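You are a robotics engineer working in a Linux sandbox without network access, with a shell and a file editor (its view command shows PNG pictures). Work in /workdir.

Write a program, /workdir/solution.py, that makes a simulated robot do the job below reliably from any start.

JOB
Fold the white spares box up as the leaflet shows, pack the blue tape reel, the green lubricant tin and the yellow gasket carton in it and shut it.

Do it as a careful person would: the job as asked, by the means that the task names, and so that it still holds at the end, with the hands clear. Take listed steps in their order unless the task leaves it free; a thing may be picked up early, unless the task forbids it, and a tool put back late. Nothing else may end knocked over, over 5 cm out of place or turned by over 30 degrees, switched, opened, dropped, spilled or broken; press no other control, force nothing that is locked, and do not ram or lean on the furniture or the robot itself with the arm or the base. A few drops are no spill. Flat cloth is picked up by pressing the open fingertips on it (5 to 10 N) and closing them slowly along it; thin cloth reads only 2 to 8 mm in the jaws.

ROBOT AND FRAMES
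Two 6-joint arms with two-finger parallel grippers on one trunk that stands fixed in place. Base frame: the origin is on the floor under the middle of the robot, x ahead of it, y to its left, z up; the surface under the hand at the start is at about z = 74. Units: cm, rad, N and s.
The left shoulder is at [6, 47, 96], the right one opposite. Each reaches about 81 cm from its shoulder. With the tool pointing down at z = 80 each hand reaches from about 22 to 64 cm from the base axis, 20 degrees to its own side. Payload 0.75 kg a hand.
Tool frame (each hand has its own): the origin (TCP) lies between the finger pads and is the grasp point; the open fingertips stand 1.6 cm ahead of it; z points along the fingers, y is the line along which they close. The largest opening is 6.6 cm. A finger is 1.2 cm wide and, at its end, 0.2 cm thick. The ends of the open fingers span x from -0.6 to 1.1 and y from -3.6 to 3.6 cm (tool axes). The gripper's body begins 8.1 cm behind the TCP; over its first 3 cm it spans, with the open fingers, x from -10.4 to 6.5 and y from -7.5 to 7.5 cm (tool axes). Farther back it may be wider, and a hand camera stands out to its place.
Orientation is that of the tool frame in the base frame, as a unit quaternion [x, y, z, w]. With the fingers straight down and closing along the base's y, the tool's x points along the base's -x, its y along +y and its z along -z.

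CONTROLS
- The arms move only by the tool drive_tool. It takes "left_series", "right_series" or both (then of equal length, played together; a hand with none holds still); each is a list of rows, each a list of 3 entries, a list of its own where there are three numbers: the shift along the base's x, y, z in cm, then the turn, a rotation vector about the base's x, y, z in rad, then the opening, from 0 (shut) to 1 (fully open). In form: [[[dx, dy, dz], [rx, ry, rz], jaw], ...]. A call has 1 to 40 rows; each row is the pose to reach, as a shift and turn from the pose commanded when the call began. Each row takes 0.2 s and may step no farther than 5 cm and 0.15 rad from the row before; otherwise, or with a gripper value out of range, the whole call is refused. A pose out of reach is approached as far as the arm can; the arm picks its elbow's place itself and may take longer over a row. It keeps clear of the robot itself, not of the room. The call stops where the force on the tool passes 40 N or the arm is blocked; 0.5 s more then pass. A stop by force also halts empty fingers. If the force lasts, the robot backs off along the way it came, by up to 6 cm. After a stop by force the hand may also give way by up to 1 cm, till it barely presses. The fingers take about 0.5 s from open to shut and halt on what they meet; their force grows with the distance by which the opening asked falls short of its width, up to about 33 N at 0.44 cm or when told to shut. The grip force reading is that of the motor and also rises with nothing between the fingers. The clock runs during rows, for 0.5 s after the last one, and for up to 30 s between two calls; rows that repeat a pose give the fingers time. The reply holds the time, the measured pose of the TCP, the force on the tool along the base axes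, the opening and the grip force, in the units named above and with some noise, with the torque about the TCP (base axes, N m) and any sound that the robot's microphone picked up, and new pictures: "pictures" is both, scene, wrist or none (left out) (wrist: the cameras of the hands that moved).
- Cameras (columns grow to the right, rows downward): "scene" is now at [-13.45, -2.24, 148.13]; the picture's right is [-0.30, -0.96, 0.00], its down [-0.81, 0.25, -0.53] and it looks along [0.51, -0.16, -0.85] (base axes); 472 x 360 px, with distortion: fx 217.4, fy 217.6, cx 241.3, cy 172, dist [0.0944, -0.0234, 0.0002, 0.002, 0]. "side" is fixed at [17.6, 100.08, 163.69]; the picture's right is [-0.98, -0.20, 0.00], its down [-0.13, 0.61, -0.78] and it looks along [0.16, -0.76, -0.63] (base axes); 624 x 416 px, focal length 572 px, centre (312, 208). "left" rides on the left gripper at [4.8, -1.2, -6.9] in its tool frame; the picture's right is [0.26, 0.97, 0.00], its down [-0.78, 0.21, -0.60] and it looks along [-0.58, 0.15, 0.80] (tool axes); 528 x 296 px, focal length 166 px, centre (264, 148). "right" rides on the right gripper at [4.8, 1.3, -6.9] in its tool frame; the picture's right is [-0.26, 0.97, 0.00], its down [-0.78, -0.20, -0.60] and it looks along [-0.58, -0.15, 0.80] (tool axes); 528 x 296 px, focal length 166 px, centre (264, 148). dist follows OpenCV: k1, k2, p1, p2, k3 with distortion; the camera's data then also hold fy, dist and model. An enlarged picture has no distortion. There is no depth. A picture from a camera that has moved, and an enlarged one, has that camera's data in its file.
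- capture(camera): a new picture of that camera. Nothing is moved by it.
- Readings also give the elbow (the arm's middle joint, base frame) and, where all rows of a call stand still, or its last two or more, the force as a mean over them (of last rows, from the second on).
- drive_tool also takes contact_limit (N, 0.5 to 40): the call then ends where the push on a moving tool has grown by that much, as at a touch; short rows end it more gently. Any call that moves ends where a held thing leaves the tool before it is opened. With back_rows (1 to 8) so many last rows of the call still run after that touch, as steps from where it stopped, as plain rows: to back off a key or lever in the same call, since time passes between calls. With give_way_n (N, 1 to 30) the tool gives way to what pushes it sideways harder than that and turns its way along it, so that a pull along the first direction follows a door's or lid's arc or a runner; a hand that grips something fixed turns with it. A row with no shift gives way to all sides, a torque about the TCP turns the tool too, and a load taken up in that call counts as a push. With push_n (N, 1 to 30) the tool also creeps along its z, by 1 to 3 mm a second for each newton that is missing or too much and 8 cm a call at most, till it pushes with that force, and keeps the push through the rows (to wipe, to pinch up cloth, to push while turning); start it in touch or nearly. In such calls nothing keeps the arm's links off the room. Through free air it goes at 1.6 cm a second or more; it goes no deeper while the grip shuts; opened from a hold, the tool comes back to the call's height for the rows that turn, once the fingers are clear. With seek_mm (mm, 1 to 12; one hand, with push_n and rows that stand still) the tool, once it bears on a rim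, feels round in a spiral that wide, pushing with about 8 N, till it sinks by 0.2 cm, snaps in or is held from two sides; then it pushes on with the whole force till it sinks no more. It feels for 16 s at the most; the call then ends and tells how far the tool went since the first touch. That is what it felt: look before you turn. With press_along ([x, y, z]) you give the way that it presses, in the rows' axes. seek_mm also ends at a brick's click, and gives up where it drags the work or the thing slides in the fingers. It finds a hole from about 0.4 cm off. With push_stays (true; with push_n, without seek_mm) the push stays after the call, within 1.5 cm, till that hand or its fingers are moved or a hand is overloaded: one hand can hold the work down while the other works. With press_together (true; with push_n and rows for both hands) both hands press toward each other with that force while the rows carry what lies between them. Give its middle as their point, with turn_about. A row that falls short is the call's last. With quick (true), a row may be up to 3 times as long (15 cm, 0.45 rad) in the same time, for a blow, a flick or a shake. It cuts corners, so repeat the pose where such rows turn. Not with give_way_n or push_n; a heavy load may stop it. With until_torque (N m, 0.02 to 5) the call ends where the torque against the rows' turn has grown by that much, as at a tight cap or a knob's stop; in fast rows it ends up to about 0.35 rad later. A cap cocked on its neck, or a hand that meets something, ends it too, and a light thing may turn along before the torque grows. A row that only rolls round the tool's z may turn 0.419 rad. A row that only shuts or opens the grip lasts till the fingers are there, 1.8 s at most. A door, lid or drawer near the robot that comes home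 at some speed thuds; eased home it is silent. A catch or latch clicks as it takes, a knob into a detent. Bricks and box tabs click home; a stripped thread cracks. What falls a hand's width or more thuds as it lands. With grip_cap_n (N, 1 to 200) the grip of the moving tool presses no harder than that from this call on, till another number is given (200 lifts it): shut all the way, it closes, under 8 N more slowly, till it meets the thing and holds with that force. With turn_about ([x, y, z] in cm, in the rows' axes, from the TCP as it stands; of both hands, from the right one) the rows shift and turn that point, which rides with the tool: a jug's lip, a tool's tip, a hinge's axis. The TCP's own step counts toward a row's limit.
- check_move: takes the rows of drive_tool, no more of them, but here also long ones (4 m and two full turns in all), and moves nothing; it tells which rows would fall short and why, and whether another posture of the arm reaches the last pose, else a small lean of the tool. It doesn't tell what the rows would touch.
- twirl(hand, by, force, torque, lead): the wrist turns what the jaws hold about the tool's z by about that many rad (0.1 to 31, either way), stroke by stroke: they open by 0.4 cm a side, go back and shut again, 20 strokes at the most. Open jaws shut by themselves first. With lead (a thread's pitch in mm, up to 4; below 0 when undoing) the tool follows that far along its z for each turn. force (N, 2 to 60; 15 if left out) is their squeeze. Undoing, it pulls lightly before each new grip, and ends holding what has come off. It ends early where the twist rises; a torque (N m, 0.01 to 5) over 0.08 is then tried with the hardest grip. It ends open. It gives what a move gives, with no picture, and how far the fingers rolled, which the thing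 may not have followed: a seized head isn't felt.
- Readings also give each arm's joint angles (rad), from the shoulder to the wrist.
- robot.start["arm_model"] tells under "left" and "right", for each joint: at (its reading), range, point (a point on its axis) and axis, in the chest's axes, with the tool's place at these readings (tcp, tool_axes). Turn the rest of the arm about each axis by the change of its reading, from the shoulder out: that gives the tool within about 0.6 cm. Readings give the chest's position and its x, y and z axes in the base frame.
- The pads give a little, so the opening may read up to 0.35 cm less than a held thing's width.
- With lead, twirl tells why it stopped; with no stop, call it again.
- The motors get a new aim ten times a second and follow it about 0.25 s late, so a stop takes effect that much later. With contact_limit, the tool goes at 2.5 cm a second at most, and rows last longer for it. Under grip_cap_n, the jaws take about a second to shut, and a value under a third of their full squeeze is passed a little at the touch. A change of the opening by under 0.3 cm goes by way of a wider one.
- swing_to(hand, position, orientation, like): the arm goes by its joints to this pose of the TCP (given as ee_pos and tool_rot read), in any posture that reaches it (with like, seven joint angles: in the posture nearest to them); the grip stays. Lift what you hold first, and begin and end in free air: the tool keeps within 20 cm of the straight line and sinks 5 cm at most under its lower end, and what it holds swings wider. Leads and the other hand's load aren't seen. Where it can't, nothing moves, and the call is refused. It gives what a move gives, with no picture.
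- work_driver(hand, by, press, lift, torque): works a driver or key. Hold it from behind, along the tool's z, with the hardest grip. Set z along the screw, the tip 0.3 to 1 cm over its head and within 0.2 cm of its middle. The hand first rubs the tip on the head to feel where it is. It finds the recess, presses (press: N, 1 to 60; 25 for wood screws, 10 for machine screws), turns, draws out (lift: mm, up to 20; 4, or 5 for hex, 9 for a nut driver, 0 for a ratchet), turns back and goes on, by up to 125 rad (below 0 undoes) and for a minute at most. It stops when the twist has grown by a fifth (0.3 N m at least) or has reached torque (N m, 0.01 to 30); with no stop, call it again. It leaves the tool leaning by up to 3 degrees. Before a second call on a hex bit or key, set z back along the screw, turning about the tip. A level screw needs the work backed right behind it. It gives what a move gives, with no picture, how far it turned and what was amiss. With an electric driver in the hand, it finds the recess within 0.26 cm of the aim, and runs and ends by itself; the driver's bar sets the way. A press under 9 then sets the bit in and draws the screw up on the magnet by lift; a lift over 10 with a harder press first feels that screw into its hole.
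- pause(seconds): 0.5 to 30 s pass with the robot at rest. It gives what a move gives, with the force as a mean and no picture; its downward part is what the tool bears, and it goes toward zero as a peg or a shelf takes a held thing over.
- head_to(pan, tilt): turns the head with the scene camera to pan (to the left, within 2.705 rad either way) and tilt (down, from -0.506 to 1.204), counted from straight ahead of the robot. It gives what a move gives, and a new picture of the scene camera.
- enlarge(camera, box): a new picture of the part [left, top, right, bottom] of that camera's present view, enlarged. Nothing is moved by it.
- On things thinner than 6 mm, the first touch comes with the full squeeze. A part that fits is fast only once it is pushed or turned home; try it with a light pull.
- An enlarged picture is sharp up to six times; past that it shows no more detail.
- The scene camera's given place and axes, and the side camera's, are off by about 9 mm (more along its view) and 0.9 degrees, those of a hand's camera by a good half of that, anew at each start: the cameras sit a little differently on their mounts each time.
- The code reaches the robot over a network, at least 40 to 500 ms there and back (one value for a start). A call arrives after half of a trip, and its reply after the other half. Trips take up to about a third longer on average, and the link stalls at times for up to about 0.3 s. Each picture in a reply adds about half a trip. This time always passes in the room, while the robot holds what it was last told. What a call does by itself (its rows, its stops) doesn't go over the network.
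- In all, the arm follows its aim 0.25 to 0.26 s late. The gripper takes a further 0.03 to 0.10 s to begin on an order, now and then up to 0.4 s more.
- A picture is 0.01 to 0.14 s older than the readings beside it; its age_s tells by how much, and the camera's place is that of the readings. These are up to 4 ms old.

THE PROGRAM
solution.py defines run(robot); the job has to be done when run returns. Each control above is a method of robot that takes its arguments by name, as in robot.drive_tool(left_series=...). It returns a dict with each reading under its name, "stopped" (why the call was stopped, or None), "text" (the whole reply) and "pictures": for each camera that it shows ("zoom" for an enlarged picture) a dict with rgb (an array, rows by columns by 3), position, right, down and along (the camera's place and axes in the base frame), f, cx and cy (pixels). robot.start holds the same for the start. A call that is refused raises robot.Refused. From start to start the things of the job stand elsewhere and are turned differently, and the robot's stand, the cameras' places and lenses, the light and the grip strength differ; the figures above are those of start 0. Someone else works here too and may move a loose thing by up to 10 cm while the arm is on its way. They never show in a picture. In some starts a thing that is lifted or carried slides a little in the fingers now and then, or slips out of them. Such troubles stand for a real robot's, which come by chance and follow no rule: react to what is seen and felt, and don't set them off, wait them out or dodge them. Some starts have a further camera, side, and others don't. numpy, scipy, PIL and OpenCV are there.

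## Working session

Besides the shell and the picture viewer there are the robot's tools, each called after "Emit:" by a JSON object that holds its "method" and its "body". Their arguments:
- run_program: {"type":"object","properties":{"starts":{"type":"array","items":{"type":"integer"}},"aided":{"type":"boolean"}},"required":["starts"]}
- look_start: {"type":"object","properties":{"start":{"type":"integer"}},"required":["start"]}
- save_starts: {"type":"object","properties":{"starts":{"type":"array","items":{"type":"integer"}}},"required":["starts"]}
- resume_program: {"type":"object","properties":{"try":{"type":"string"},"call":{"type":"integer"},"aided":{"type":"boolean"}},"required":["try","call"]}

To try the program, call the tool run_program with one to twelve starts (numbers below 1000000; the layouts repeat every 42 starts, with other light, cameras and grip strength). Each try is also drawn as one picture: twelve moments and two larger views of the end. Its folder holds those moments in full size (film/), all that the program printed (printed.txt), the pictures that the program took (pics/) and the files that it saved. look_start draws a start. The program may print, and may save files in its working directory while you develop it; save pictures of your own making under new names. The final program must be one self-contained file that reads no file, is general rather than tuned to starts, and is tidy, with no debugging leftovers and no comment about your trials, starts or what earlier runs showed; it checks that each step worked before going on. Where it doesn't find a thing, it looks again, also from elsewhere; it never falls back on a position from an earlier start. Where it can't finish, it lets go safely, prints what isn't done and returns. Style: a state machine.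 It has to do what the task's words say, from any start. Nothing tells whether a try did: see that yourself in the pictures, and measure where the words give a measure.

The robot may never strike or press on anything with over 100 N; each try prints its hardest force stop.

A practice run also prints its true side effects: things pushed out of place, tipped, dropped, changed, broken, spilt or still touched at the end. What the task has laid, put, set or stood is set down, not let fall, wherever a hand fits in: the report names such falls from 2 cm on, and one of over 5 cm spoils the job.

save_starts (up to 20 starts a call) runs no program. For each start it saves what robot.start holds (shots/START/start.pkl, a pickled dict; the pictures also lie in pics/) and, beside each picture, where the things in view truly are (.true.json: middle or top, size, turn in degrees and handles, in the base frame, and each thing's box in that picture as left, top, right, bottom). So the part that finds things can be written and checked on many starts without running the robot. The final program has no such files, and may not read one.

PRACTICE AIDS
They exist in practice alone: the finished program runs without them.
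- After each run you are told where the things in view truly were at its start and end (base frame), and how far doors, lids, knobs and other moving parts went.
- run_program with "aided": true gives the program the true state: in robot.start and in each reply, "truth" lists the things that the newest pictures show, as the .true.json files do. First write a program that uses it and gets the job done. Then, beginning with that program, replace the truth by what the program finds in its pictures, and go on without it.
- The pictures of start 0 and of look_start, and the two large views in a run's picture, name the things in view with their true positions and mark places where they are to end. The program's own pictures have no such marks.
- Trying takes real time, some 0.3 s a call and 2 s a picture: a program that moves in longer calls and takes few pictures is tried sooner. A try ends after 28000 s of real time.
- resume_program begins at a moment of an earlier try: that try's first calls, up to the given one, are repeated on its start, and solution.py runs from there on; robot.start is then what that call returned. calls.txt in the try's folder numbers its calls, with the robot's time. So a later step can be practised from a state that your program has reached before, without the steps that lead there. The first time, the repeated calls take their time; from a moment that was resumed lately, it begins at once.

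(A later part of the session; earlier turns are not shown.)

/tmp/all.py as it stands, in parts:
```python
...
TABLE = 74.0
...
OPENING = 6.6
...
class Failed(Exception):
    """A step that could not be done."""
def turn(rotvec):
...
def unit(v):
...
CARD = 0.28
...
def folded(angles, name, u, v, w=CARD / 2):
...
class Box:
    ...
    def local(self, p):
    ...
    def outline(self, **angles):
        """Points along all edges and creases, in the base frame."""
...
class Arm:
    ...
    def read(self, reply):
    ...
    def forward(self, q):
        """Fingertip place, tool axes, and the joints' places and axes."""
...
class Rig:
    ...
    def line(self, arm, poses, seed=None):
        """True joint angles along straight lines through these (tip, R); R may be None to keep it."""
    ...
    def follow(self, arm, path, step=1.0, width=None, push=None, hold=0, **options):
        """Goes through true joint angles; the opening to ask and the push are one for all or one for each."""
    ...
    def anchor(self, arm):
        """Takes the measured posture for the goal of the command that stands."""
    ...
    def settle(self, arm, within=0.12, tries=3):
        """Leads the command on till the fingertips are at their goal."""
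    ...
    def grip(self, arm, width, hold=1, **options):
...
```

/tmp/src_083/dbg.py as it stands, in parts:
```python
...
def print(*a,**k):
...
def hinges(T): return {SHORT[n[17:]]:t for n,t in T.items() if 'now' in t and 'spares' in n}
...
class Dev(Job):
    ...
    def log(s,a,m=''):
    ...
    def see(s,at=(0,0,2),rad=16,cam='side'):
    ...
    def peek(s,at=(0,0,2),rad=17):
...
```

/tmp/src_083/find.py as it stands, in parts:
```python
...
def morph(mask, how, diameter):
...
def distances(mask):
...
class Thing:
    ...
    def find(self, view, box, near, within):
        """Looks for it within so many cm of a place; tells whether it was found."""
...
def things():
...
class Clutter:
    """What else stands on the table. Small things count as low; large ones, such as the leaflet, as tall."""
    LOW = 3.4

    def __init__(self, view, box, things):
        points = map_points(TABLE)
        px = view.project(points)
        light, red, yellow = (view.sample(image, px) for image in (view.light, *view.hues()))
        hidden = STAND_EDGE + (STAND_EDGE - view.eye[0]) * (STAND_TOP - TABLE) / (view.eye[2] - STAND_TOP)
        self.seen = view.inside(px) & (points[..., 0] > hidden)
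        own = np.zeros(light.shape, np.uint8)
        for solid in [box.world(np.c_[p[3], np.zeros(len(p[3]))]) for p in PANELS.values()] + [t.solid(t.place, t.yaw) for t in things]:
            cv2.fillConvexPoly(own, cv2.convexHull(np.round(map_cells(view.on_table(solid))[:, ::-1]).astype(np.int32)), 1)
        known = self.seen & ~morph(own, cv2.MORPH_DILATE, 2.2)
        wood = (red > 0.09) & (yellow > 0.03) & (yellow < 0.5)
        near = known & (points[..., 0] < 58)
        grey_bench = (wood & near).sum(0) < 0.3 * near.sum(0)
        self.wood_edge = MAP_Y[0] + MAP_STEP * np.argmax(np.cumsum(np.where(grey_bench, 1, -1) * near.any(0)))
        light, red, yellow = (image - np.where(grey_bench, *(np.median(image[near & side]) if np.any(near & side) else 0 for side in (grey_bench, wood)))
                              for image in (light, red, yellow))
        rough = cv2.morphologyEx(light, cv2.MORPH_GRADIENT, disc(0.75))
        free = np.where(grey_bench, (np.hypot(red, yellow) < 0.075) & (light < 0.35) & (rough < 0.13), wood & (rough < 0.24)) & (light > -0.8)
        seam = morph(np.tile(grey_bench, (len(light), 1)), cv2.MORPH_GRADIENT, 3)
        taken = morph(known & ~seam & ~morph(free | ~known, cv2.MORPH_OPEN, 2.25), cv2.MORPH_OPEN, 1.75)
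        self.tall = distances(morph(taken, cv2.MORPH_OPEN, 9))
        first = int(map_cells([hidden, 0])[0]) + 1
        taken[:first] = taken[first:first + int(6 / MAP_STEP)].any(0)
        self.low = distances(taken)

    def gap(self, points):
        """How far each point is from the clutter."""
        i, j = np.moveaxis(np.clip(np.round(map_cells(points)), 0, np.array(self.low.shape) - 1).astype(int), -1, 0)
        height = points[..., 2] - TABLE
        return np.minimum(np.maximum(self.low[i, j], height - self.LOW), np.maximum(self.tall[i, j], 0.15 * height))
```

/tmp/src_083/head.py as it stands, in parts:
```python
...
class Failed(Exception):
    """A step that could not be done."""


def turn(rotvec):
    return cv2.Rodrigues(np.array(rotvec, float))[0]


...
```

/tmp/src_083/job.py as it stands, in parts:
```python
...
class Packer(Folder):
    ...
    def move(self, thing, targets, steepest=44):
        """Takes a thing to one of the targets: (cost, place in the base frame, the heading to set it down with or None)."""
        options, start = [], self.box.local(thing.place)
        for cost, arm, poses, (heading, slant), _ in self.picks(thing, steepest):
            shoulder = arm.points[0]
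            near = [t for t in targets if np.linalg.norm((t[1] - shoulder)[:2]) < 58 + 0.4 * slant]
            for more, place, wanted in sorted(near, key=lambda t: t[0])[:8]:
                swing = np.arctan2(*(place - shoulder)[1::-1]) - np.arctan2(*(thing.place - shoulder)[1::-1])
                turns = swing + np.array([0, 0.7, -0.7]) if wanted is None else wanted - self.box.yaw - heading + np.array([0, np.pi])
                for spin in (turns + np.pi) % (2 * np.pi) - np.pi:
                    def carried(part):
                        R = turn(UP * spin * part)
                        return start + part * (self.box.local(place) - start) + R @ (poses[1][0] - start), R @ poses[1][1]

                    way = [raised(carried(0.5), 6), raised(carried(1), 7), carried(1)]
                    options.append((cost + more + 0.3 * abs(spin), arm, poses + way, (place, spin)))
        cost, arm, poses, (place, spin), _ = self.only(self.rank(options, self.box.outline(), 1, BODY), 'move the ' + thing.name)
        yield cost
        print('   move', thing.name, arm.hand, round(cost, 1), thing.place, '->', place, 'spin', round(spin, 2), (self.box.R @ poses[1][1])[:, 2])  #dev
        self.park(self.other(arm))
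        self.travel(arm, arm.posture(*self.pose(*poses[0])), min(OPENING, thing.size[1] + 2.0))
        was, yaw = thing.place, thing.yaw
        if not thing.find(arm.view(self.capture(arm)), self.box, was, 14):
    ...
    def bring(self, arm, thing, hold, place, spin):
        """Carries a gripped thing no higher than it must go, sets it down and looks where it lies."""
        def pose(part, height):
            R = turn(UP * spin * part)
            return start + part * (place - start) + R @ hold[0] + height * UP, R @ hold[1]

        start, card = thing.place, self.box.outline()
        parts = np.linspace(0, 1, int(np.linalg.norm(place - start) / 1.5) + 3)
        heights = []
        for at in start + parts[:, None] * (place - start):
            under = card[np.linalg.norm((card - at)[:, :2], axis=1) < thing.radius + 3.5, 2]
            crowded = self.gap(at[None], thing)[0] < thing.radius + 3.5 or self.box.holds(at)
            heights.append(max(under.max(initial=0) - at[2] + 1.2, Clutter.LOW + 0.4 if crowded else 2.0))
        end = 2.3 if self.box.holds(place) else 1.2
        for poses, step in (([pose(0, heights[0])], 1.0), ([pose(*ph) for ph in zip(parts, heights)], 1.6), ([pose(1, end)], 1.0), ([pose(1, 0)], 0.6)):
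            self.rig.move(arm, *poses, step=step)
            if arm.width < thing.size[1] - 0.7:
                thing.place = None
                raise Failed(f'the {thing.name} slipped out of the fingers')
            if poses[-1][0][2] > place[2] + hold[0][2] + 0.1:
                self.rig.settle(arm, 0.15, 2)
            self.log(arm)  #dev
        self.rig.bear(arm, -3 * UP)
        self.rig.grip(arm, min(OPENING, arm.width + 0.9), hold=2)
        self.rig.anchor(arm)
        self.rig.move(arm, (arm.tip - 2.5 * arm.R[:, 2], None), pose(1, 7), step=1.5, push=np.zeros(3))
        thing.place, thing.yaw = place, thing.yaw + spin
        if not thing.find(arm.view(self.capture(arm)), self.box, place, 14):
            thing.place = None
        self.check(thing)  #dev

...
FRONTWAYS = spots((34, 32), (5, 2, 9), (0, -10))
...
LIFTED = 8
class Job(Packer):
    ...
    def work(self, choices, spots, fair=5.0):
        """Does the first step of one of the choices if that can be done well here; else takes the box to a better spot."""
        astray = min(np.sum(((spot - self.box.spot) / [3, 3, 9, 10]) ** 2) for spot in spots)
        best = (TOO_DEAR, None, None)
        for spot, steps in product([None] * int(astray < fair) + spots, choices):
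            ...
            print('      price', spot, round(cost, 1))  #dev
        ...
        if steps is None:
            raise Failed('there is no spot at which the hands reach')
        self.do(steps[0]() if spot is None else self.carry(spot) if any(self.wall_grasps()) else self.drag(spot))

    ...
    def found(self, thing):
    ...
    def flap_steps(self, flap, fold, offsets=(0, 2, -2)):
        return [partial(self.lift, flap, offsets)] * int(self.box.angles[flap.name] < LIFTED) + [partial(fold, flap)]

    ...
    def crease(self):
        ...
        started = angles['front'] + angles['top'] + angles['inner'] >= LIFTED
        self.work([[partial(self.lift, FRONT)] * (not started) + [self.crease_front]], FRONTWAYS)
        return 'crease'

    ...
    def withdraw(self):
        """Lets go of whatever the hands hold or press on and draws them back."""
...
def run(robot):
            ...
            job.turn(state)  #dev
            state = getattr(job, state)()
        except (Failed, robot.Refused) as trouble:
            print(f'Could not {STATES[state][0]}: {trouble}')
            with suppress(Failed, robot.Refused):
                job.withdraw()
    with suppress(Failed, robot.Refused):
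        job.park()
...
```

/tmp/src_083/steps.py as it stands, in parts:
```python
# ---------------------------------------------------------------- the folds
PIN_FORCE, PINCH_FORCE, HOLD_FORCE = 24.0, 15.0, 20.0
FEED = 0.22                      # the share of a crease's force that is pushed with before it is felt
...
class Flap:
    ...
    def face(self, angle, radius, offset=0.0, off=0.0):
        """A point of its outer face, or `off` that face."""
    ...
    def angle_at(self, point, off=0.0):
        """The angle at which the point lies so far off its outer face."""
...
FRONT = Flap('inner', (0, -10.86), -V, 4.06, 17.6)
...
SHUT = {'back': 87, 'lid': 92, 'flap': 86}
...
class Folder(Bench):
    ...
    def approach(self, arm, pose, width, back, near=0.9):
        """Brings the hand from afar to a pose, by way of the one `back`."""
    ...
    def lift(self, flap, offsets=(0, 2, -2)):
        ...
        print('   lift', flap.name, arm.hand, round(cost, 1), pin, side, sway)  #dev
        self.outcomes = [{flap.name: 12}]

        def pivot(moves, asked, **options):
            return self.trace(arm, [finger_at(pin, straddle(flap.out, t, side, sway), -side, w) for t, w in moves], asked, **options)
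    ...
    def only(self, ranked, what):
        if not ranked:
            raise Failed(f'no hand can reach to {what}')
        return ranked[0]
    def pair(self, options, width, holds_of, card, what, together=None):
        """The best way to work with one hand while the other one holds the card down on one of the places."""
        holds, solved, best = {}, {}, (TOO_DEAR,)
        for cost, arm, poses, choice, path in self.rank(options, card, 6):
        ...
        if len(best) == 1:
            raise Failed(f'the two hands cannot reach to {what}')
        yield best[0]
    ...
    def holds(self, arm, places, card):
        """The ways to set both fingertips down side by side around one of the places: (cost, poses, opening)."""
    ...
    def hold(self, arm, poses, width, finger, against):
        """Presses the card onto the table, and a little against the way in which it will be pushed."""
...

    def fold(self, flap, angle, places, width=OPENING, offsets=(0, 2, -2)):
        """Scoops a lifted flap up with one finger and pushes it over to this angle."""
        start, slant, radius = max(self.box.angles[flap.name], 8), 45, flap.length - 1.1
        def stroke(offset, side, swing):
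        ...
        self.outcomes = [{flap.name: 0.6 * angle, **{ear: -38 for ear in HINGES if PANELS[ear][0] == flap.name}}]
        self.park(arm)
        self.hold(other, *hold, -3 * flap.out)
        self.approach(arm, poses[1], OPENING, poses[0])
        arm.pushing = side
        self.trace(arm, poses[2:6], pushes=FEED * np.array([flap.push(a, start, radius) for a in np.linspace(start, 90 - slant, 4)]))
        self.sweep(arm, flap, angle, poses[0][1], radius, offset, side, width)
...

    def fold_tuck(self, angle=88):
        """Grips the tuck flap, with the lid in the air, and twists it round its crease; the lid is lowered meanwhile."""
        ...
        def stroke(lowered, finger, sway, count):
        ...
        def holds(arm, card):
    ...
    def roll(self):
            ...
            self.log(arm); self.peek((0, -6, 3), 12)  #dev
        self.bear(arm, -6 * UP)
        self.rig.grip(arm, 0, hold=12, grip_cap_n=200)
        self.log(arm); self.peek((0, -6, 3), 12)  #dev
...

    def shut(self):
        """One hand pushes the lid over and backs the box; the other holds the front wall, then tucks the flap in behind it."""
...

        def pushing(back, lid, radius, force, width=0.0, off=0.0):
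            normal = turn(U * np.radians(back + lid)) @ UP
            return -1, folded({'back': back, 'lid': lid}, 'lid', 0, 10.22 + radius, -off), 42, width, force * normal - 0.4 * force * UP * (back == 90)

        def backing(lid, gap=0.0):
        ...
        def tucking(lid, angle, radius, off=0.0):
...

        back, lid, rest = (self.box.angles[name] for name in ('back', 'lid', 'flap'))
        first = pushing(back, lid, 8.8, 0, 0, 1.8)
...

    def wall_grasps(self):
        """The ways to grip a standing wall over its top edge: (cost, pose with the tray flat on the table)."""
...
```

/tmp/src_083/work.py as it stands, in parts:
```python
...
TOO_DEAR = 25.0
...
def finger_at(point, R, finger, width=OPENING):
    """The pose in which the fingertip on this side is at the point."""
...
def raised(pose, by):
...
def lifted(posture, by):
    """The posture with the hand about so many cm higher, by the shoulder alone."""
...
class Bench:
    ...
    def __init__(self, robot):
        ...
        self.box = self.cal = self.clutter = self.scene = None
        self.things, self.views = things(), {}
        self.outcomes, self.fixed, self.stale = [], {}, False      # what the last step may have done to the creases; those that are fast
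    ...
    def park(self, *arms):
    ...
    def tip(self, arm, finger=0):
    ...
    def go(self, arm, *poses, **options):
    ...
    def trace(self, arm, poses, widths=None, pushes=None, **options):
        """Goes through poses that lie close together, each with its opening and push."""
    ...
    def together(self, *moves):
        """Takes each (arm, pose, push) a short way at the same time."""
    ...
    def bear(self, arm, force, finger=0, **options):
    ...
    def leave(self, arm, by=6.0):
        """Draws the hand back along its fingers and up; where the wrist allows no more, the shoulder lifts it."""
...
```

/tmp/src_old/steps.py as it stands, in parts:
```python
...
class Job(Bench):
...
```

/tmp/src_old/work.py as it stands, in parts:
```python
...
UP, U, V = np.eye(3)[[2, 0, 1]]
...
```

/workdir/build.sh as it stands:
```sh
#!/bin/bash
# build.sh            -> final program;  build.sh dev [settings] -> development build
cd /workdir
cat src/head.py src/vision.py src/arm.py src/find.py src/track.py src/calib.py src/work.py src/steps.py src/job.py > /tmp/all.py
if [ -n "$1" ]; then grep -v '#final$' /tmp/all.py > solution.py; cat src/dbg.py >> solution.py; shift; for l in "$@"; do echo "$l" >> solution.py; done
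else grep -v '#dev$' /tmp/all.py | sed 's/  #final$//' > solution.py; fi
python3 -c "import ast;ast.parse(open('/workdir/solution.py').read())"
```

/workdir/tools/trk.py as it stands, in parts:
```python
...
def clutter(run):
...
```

```bash
cd /workdir; python3 - <<'E'
import re
def sub(f,a,b,n=1):
    s=open(f).read(); assert s.count(a)>=1,(f,a); assert n!=1 or s.count(a)==1,(f,a,s.count(a)); open(f,'w').write(s.replace(a,b))
S='src/steps.py'; J='src/job.py'; W='src/work.py'; F='src/find.py'
sub(S,"PIN_FORCE, PINCH_FORCE, HOLD_FORCE = 24.0, 15.0, 20.0","PIN_FORCE, PINCH_FORCE, HOLD_FORCE, PRISE_FORCE = 24.0, 15.0, 20.0, 8.0")
sub(S,"""        self.outcomes = [{flap.name: 12}]
""","""        self.outcomes = [{flap.name: 12}]
        self.attempts[flap.name] += 1
""")
sub(S,'''    def fold(self, flap, angle, places, width=OPENING, offsets=(0, 2, -2)):
        """Scoops a lifted flap up with one finger and pushes it over to this angle."""''','''    def prise(self, arm, flap, R, finger, offset):
        """Pushes a slanted fingertip against the edge of a flat flap and leads it up; tells whether the edge stayed on it."""
        def beside(height):
            return finger_at(np.r_[(edge + 1.2 * flap.out)[:2], height], R, finger)

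        edge = flap.face(0, flap.length, offset)
        self.go(arm, beside(0.1))
        self.bear(arm, -6 * UP, finger)
        self.rig.anchor(arm)
        self.trace(arm, [finger_at(np.r_[edge[:2], self.tip(arm, finger)[2]], R, finger)], pushes=-3 * UP - PRISE_FORCE * flap.out, step=0.5)
        miss = self.tip(arm, finger) - edge
        print(f'   prise in {miss @ flap.out:.1f} z{miss[2]:.1f}', end='')  #dev
        for angle in (6, 12, 18, 26):
            self.rig.anchor(arm)
            self.trace(arm, [finger_at(flap.face(angle, flap.length, offset) + miss, R, finger)],
                       pushes=PRISE_FORCE * flap.normal(angle + 90) + UP, step=0.5)
            stayed = np.linalg.norm(np.cross(self.tip(arm, finger) - miss - flap.crease, flap.along)) > flap.length - 0.7
            print(f' {angle}:{np.linalg.norm(np.cross(self.tip(arm, finger) - miss - flap.crease, flap.along)) - flap.length:.1f},{flap.angle_at(self.tip(arm, finger) - miss):.0f}', end='')  #dev
            if not stayed:
                break
        print()  #dev
        self.rig.anchor(arm)
        self.go(arm, beside(self.tip(arm, finger)[2] + 0.2), push=np.zeros(3))
        self.rig.settle(arm, 0.3, 2)
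        return stayed

    def fold(self, flap, angle, places, width=OPENING, offsets=(0, 2, -2)):
        """Prises a flap off the table, scoops it up with one finger and pushes it over to this angle."""''')
sub(S,"""        self.park(arm)
        self.hold(other, *hold, -3 * flap.out)
        self.approach(arm, poses[1], OPENING, poses[0])
        arm.pushing = side
""","""        self.attempts[flap.name] += 1
        self.park(arm)
        self.hold(other, *hold, -3 * flap.out)
        self.approach(arm, poses[1], OPENING, poses[0])
        if start < 11:
            any(self.prise(arm, flap, poses[0][1], side, offset) for _ in range(3))
            self.go(arm, poses[1])
        arm.pushing = side
""")
sub(S,"""    def fold_tuck(""",'''    def fold_inner(self):
        return self.fold(FRONT, 45, [(0.1 * abs(u) + 0.3 * (v + 8), np.array([u, v, CARD])) for u in (0, 4, -4, 7, -7) for v in (-8, -6.6)])

    def fold_tuck(''')
# shut
sub(S,"""        def pushing(back, lid, radius, force, width=0.0, off=0.0):
            normal = turn(U * np.radians(back + lid)) @ UP
            return -1, folded({'back': back, 'lid': lid}, 'lid', 0, 10.22 + radius, -off), 42, width, force * normal - 0.4 * force * UP * (back == 90)
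""","""        def pushing(total, radius, force, width=0.0, off=0.0):
            total = max(total, back + bent)
            wall = min(90, total - bent)
            push = force * turn(U * np.radians(total)) @ UP - 0.4 * force * UP * (total > 90)
            return -1, folded({'back': wall, 'lid': total - wall}, 'lid', 0, 10.22 + radius, -off), 42, width, push
""")
s=open(S).read(); a=s.index("        back, lid, rest = (self.box.angles[name] for name in ('back', 'lid', 'flap'))"); b=s.index("    def wall_grasps")
s=s[:a]+'''        def lid_angle():
            return 90 - np.degrees(np.arctan2(max(self.tip(arm, finger)[2] for finger in (1, -1)) - 4.55, 4.6))

        def tuck(lid, angle, radius):
            self.box.origin += self.box.R @ V * max(0, self.tip(arm)[1] - was)
            self.rig.anchor(other)
            self.rig.anchor(arm)
            if self.together((other, *tucking(lid, angle, radius)), (arm, pose(backing(lid)), backing(lid)[4])):
                raise Failed('it took too much force to tuck the flap in')
            self.log(arm); self.log(other); self.peek((0, 0, 3), 14)  #dev

        back, bent, rest = (self.box.angles[name] for name in ('back', 'lid', 'flap'))
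        first = pushing(0, 8.8, 0, 0, 1.8)
        stops = [(-1, first[1] + 5 * unit(V + UP), *first[2:]), first, pushing(62, 9, 0.5, 0, 0.3), pushing(78, 9, 1), pushing(93, 9, 1.5),
                 pushing(102, 8.5, 2), pushing(112, 8, 2, 2), pushing(125, 7.2, 2, OPENING), backing(50, 0.5), backing(58), backing(68)]
        arm, pose = yield from self.stroke(V, stops, holds, (0,), 'shut the lid', [SHUT, {'back': 55, 'lid': 45}], (4, 8), (0, 8, -8), last=9, back=90, lid=80)
        other = self.other(arm)
        R = self.box.R.T @ other.forward(other.goal)[1]
        self.rig.anchor(other)
        self.go(other, (self.tip(other) + 0.6 * UP - 0.3 * V, None), (np.array([0, -10.5, 8.0]), R), push=np.zeros(3))
        for stop in stops[9:]:
            if lid_angle() < 46:
                raise Failed('the finger did not get behind the back wall')
            self.rig.anchor(arm)
            self.trace(arm, [pose(stop)], stop[3], stop[4])
            self.log(arm); self.peek((0, 0, 3), 14)  #dev
        self.go(other, tucking(68, rest, 2.9, 2.5)[0], tucking(68, rest, 2.9, 0.6)[0])
        self.rig.settle(other)
        was = self.tip(arm)[1]
        for angle, radius in (((2 * rest + 90) / 3, 2.8), ((rest + 180) / 3, 2.7), (92, 2.6), (102, 2.5), (102, 2.5)):
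            tuck(68, angle, radius)
        for angle in (102, 102, 102, 104, 107, 110, 114):
            lid = lid_angle() + 5
            tuck(lid, angle, min(2.4, 10.78 * np.cos(np.radians(lid)) - 0.6))
            if lid_angle() > 75.5:
                break
        self.rig.anchor(other)
        self.go(other, (self.tip(other) - 2 * V + 0.3 * UP, None), push=np.zeros(3))
        self.peek((0, 0, 3), 14)  #dev
        for _ in range(6):
            if arm.force[2] < 16:
                self.rig.anchor(arm)
                self.trace(arm, [pose(backing(min(lid_angle() + 9, 91), 0.2))], OPENING, -4 * UP)
                self.log(arm); self.peek((0, 0, 3), 14)  #dev
        self.leave(other)
        self.leave(arm)

'''+s[b:]
open(S,'w').write(s)
sub(W,"        self.things, self.views = things(), {}","        self.things, self.views, self.attempts = things(), {}, Counter()")
sub(J,"""        return [partial(self.lift, flap, offsets)] * int(self.box.angles[flap.name] < LIFTED) + [partial(fold, flap)]""",
'''        """A flap that has twice stayed flat when prised is pinched up first."""
        pinch = self.box.angles[flap.name] < LIFTED and self.attempts[flap.name] % 4 > 1
        return [partial(self.lift, flap, offsets)] * int(pinch) + [partial(fold, flap)]''')
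sub(J,"""        self.work([[partial(self.lift, FRONT)] * (not started) + [self.crease_front]], FRONTWAYS)""",
"""        first = self.fold_inner if self.attempts['inner'] % 3 == 2 else partial(self.lift, FRONT)
        self.work([[first] * (not started) + [self.crease_front]], FRONTWAYS)""")
# clutter
sub(F,"        self.tall = distances(morph(taken, cv2.MORPH_OPEN, 9))\n","        large = morph(taken, cv2.MORPH_OPEN, 9)\n        self.tall = distances(large) - np.minimum(distances(~large), 6)\n")
sub(F,"""        height = points[..., 2] - TABLE
        return np.minimum(np.maximum(self.low[i, j], height - self.LOW), np.maximum(self.tall[i, j], 0.15 * height))""",
"""        above = points[..., 2] - TABLE - self.LOW
        return np.minimum(np.maximum(self.low[i, j], above), self.tall[i, j] + 0.25 * np.maximum(above, 0))""")
sub(F,"Small things count as low; large ones, such as the leaflet, as tall.","Small things count as low; large ones, such as the leaflet, as rising steeply from their rim.")
sub(J,"""            near = [t for t in targets if np.linalg.norm((t[1] - shoulder)[:2]) < 58 + 0.4 * slant]
            for more, place, wanted in sorted(near, key=lambda t: t[0])[:8]:
""","""            near = []
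            for target in sorted((t for t in targets if np.linalg.norm((t[1] - shoulder)[:2]) < 58 + 0.4 * slant), key=lambda t: t[0]):
                if len(near) < 8 and all(np.linalg.norm(target[1] - t[1]) > 2.5 for t in near):
                    near.append(target)
            for more, place, wanted in near:
""")
sub(J,"way = [raised(carried(0.5), 6), raised(carried(1), 7), carried(1)]","way = [raised(carried(part), 4) for part in (0.2, 0.5, 0.8)] + [raised(carried(1), 7), carried(1)]")
s=open(J).read(); a=s.index("        end = 2.3 if self.box.holds(place) else 1.2"); b=s.index("        self.rig.bear(arm, -3 * UP)")
s=s[:a]+'''        lead(self.rig.line(arm, [pose(0, heights[0])]), 1.0)
        way = [arm.goal] + self.rig.line(arm, [pose(*stop) for stop in zip(parts, heights)])
        if lead(way, 1.6) and lead([lifted(arm.q, 12), lifted(way[-1], 12), way[-1]], 1.6):
            lead([lifted(arm.q, 6), lifted(way[0], 12), way[0]], 1.6)
            place, spin = start, 0.0
        lead(self.rig.line(arm, [pose(1, 2.3 if self.box.holds(place) else 1.2)]), 1.0)
        self.rig.move(arm, pose(1, 0), step=0.6)
'''+s[b:]
s=s.replace('''        start, card = thing.place, self.box.outline()
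        parts =''','''        def lead(path, step):
            stopped = self.rig.follow(arm, path, step=step)
            if arm.width < thing.size[1] - 0.7:
                thing.place = None
                raise Failed(f'the {thing.name} slipped out of the fingers')
            self.rig.settle(arm, 0.15, 2)
            self.log(arm)  #dev
            return stopped

        start, card = thing.place, self.box.outline()
        parts =''')
s=s.replace('"""Carries a gripped thing no higher than it must go, sets it down and looks where it lies."""','''"""Carries a gripped thing no higher than it must go, sets it down and looks where it lies.

        If the hand meets something it tries a higher way, and failing that it puts the thing back."""''')
open(J,'w').write(s)
E
cat tools/mock.py
```

```text
# offline run of the whole state machine with ideal physics
import sys,os,pickle,time
os.makedirs('/tmp/mock',exist_ok=True); os.chdir('/tmp/mock'); os.system('rm -f /tmp/mock/*.pkl')
exec(open('/workdir/solution.py').read())
def ld(f): return pickle.load(open(f,'rb'))
class Refused(Exception): pass
class Mock:
    Refused=Refused
    def __init__(s,n): s.start=ld(f'/workdir/shots/{n}/start.pkl'); s.job=None; s.t=0; s.widths={'left':6.6,'right':6.6}; s.grab=None
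    def reply(s):
        r=dict(s.start); r['time']=s.t; r['stopped']=None; r['text']=''; r['truth']=[]
        for h,a in s.job.rig.arms.items():
            q=np.zeros(7); q[JOINTS]=a.goal-a.offsets; r[h+'_joint angles']=q; r[h+'_gripper_width']=max(a.jaw*6.6,s.grab or 0)
        r['pictures']={**s.start['pictures'],'zoom':s.start['pictures']['scene']}
        return r
    def drive_tool(s,**k):
        for h in HANDS:
            rows=k.get(h+'_series')
            if rows:
                assert 1<=len(rows)<=40
                p,R=np.zeros(3),np.eye(3)
                for d,r,j in rows:
                    if np.linalg.norm(np.array(d)-p)>5 or np.linalg.norm(rotvec(turn(r)@R.T))>0.15: builtins.print('REFUSED',np.linalg.norm(np.array(d)-p),np.linalg.norm(rotvec(turn(r)@R.T)))
                    p,R=np.array(d),turn(r)
        s.t+=0.2*len(rows or k['left_series'])+0.9
        return s.reply()
    def pause(s,seconds): s.t+=seconds; return s.reply()
    def __getattr__(s,k): return lambda **a:{'pictures':s.reply()['pictures']} if k in('capture','enlarge') else s.reply()
def ideal(name,effect):
    f=getattr(Job,name)
    def g(s,*a,**k):
        if name=='move': s.robot.r.grab=None
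        it=f(s,*a,**k); yield next(it)
        if name=='move': s.robot.r.grab=a[0].size[1]-0.1
        elif name in('lift',): s.robot.r.grab=a[0].length
        elif name in('raise_back',): s.robot.r.grab=1.2
        try:
            for _ in it: pass
        finally: s.robot.r.grab=None
        s.box.angles.update(effect(s,*a))
    setattr(Dev,name,g)
ideal('lift',lambda s,f,*a:{f.name:12}); ideal('fold_side',lambda s,f:{f.name:91}); ideal('fold_ear',lambda s,n:{n:95})
ideal('crease_front',lambda s:dict(front=24,top=35,inner=12)); ideal('roll',lambda s:dict(front=90,top=90,inner=90))
ideal('raise_back',lambda s:dict(back=43,tilt=43)); ideal('fold_wing',lambda s,f:{f.name:94}); ideal('fold_tuck',lambda s:dict(flap=55)); ideal('seat',lambda s:setattr(s.rig,'clicks',2) or {})
ideal('shut',lambda s:dict(back=88,lid=92,flap=86)); ideal('move',lambda s,*a:{})
realfind=Thing.find
def find(t,view,box,near,within):
    t.misfits=[]
    if t.place is None: t.place=t.last.copy()
    t.inside=box.holds(t.place); t.last=t.place; return True
def look(s): s.park(); s.outcomes=[]; s.stale=False
Dev.look=look; Dev.check=lambda s,t:None
def play(n,base=None):
    robot=Mock(n)
    def begin_(r):
        register(); j=Dev(Tap(robot)); robot.job=j; j.shown={}; j.now={}
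        if base is None:
            sc,z,T,*_=ld(f'/workdir/runs/078_start{n}/survey.pkl'); v=View(z); j.box,_=find_blank(v); fit(j.box,[v],(2,2,1e-3,1e-5,1e-5,0.1))
            for t in j.things: realfind(t,v,j.box,np.array([42,0.]),45)
            j.clutter=Clutter(v,j.box,j.things); j.views={'scene':v}
        else:
            b,_=ld(sorted(glob.glob(base+'/ck*.pkl'))[1]); j.clutter,_,sc=ld(base+'/base.pkl'); j.views={'scene':sc}; j.box=b.box
            for t,o in zip(j.things,b.things): t.place,t.yaw=o.place,o.yaw
        for t in j.things: t.last=t.place
        j.zone=j.route(); j.cal=Calibration(j.rig,j.box,None); j.park(); Thing.find=find
        return j,'clear'
    globals()['begin']=begin_
    run(robot); builtins.print(n,'sim time',round(robot.t))
import glob
if __name__=='__main__':
    for n in sys.argv[1:]:
        if '_start' in n: play(int(n.split('start')[1])%42,'/workdir/runs/'+n)
        else: play(int(n))
```

```bash
cd /workdir; python3 - <<'E'
S='src/steps.py'; s=open(S).read()
a=s.index("        self.bear(arm, -6 * UP)\n        self.rig.grip(arm, 0, hold=12, grip_cap_n=200)"); b=s.index("    def shut(self)")
s=s[:a]+'''        self.latch(arm, pose)
        self.rig.anchor(arm)
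        self.rig.follow(arm, [arm.goal], push=np.zeros(3), width=OPENING, hold=2)
        self.leave(arm)

    def latch(self, arm, pose):
        self.bear(arm, -6 * UP)
        self.rig.grip(arm, 0, hold=12, grip_cap_n=200)
        self.log(arm); self.peek((0, -6, 3), 12)  #dev
        self.rig.anchor(arm)
        self.bear(arm, -15 * UP, hold=2)
        self.log(arm); self.peek((0, -6, 3), 12)  #dev
        clicks = self.rig.clicks
        for force in (14, 9, 6):
            self.rig.grip(arm, 0, hold=3, grip_cap_n=force)
            self.log(arm); self.peek((0, -6, 3), 12)  #dev
            if self.rig.clicks > clicks:
                break

'''+s[b:]
open(S,'w').write(s)
E
cat > src/exp_roll.py <<'E'
def _peek(s,at=(0,0,2),rad=17):
    if s.state!='front': return
    cam='side' if 'side' in s.cams else 'scene'; s.robot.T={}
    tell=s.tell; s.tell=lambda T:None; s.see((0,-4,3),15,cam)
    if not {'top','inner','front'}<=set(hinges(s.robot.T)) and cam=='side': s.see((0,-4,3),15,'scene')
    del s.tell
    T=s.robot.T; b=T.get('white spares box'); H=hinges(T)
    print('  #',s.robot.n,b and f"c{np.round(s.box.local(np.array(b['centre'])+s.off),1)} t{b['tilt']}",' '.join(f"{H[k]['now']:.0f}" if k in H else '-' for k in ('front','top','inner')),'| s',' '.join(f"{H[k]['now']:.1f}" if k in H else '-' for k in ('sideL','sideR')),'e',' '.join(f"{H[k]['now']:.0f}" if k in H else '-' for k in ('earFL','earFR')))
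Dev.peek=_peek
_turn=Dev.turn
def _t(s,state): s.state=state; _turn(s,state)
Dev.turn=_t
def _latch(s,arm,pose):
    s.attempts['roll']+=1
    Job.latch(s,arm,pose)
    for dz,slant in ((1.5,-18),(1.2,-30),(1.2,-6)):
        if s.rig.clicks: break
        print('  again',dz,slant)
        s.rig.anchor(arm); v,w=s.tip(arm,0)[1:]
        s.rig.follow(arm,[arm.goal],push=np.zeros(3),width=2.6,hold=2); s.rig.grip(arm,2.6,grip_cap_n=200); s.rig.anchor(arm)
        s.log(arm); s.peek()
        s.trace(arm,[pose((0,np.array([0,v,2.5]),slant,2.6,0))],2.6); s.rig.settle(arm,0.2,2); s.log(arm); s.peek()
        Job.latch(s,arm,pose)
Dev.latch=_latch
STOP=lambda s,state: state=='back' or s.attempts['roll']>=1
E
sed -i "s/^ideal('lift'/ideal('fold_inner',lambda s:{'inner':20}); ideal('lift'/" tools/mock.py
python3 - <<'E'
s=open('/workdir/tools/mock.py').read()
s=s.replace("j.box=b.box\n","j.box=b.box\n            big=j.clutter.tall<=0; j.clutter.tall=distances(big)-np.minimum(distances(~big),6)\n")
open('/workdir/tools/mock.py','w').write(s)
E
./build.sh dev "VISION='rescue'"; for n in 5 9; do OMP_NUM_THREADS=1 python3 tools/mock.py 083_start$n; grep -E "move|Could|Trace|Error" /tmp/mock/log.txt | cut -c1-150; done
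```

```text
done real 93 clear5 sides5 ears6 crease4 front4 back3 wings4 tuck3 pack5 close2
5 sim time 1336
   move yellow gasket carton right 3.5 [33.43 -0.88 74.1 ] -> [ 53.  -32.5  74.1] spin -0.73 [ 0.  0. -1.]
   move green lubricant tin right 11.7 [39.94  7.16 74.1 ] -> [ 54.5 -40.   74.1] spin -0.17 [ 0.16  0.38 -0.91]
   move blue tape reel left 13.9 [51.24  8.81 74.1 ] -> [30.5 -5.5 74.1] spin -0.43 [ 0.13 -0.17 -0.98]
   move blue tape reel right 3.2 [30.5 -5.5 74.1] -> [ 27.5 -31.   74.1] spin -1.1 [-0.01 -0.21 -0.98]
   move blue tape reel right 4.7 [ 27.5 -31.   74.1] -> [29.94  1.54 74.38] spin 1.05 [-0.09  0.19 -0.98]
   move green lubricant tin right 21.2 [ 54.5 -40.   74.1] -> [34.25  4.87 74.38] spin 0.7 [ 0.15 -0.15 -0.98]
   move yellow gasket carton right 3.2 [ 53.  -32.5  74.1] -> [39.28  0.42 74.38] spin 1.37 [ 0.02 -0.21 -0.98]
done real 60 clear5 sides4 ears6 crease4 front4 back3 wings4 tuck3 pack5 close2
9 sim time 1284
   move blue tape reel right 2.4 [32.34 -0.48 74.08] -> [ 51.5  -37.    74.08] spin -0.14 [ 0.  0. -1.]
   move yellow gasket carton right 4.8 [43.3  -0.69 74.08] -> [ 57.5  -14.5   74.08] spin -1.03 [ 0.01  0.21 -0.98]
   move green lubricant tin left 14.4 [51.59  7.29 74.08] -> [30.5  -7.   74.08] spin -0.43 [ 0.16 -0.13 -0.98]
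   move green lubricant tin right 4.3 [30.5  -7.   74.08] -> [ 29.   -35.5   74.08] spin -0.56 [ 0.  0. -1.]
   move blue tape reel right 0.8 [ 51.5  -37.    74.08] -> [29.94  1.54 74.36] spin -1.05 [ 0.  0. -1.]
   move green lubricant tin right 6.3 [ 29.   -35.5   74.08] -> [34.25  4.87 74.36] spin 1.05 [ 0.09 -0.19 -0.98]
   move yellow gasket carton right 1.5 [ 57.5  -14.5   74.08] -> [39.28  0.42 74.36] spin -0.58 [ 0.18  0.1  -0.98]
```

```bash
cd /workdir; python3 - <<'E'
def sub(f,a,b,n=1):
    s=open(f).read(); assert s.count(a)>=1,(f,a); assert n!=1 or s.count(a)==1,(f,a,s.count(a)); open(f,'w').write(s.replace(a,b))
S='src/steps.py'; J='src/job.py'; W='src/work.py'; H='src/head.py'
for f in (S,J): sub(f,'TOO_DEAR','self.too_dear',0)
s=open(W).read(); s=s.replace('TOO_DEAR','self.too_dear').replace('self.too_dear = 25.0','TOO_DEAR = 25.0      # what a move may cost in awkward postures and tight gaps'); s=s.replace("        self.things, self.views, self.attempts = things(), {}, Counter()","        self.things, self.views, self.attempts, self.too_dear = things(), {}, Counter(), TOO_DEAR"); open(W,'w').write(s)
sub(H,'''    """A step that could not be done."""
''','''    """A step that could not be done."""


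class NoWay(Failed):
    """A step for which no way was found."""
''')
sub(S,"raise Failed(f'no hand can reach to","raise NoWay(f'no hand can reach to")
sub(S,"raise Failed(f'the two hands cannot reach","raise NoWay(f'the two hands cannot reach")
sub(J,"raise Failed('there is no spot at","raise NoWay('there is no spot at")
sub(J,"""            state = getattr(job, state)()
""","""            state, job.too_dear = getattr(job, state)(), TOO_DEAR
""")
sub(J,"""            with suppress(Failed, robot.Refused):
                job.withdraw()
""","""            if isinstance(trouble, NoWay):
                job.too_dear = min(3 * job.too_dear, 9 * TOO_DEAR)
            with suppress(Failed, robot.Refused):
                job.withdraw()
""")
E
./build.sh dev "VISION='rescue'"; OMP_NUM_THREADS=1 python3 tools/mock.py 083_start1; ./build.sh dev "VISION='rescue'" "$(cat src/exp_roll.py)"; python3 -c "exec(open('solution.py').read())"
```

```text
done real 43 clear3 sides3 ears6 crease4 front3 back3 wings4 tuck3 pack5 close2
1 sim time 1164
```

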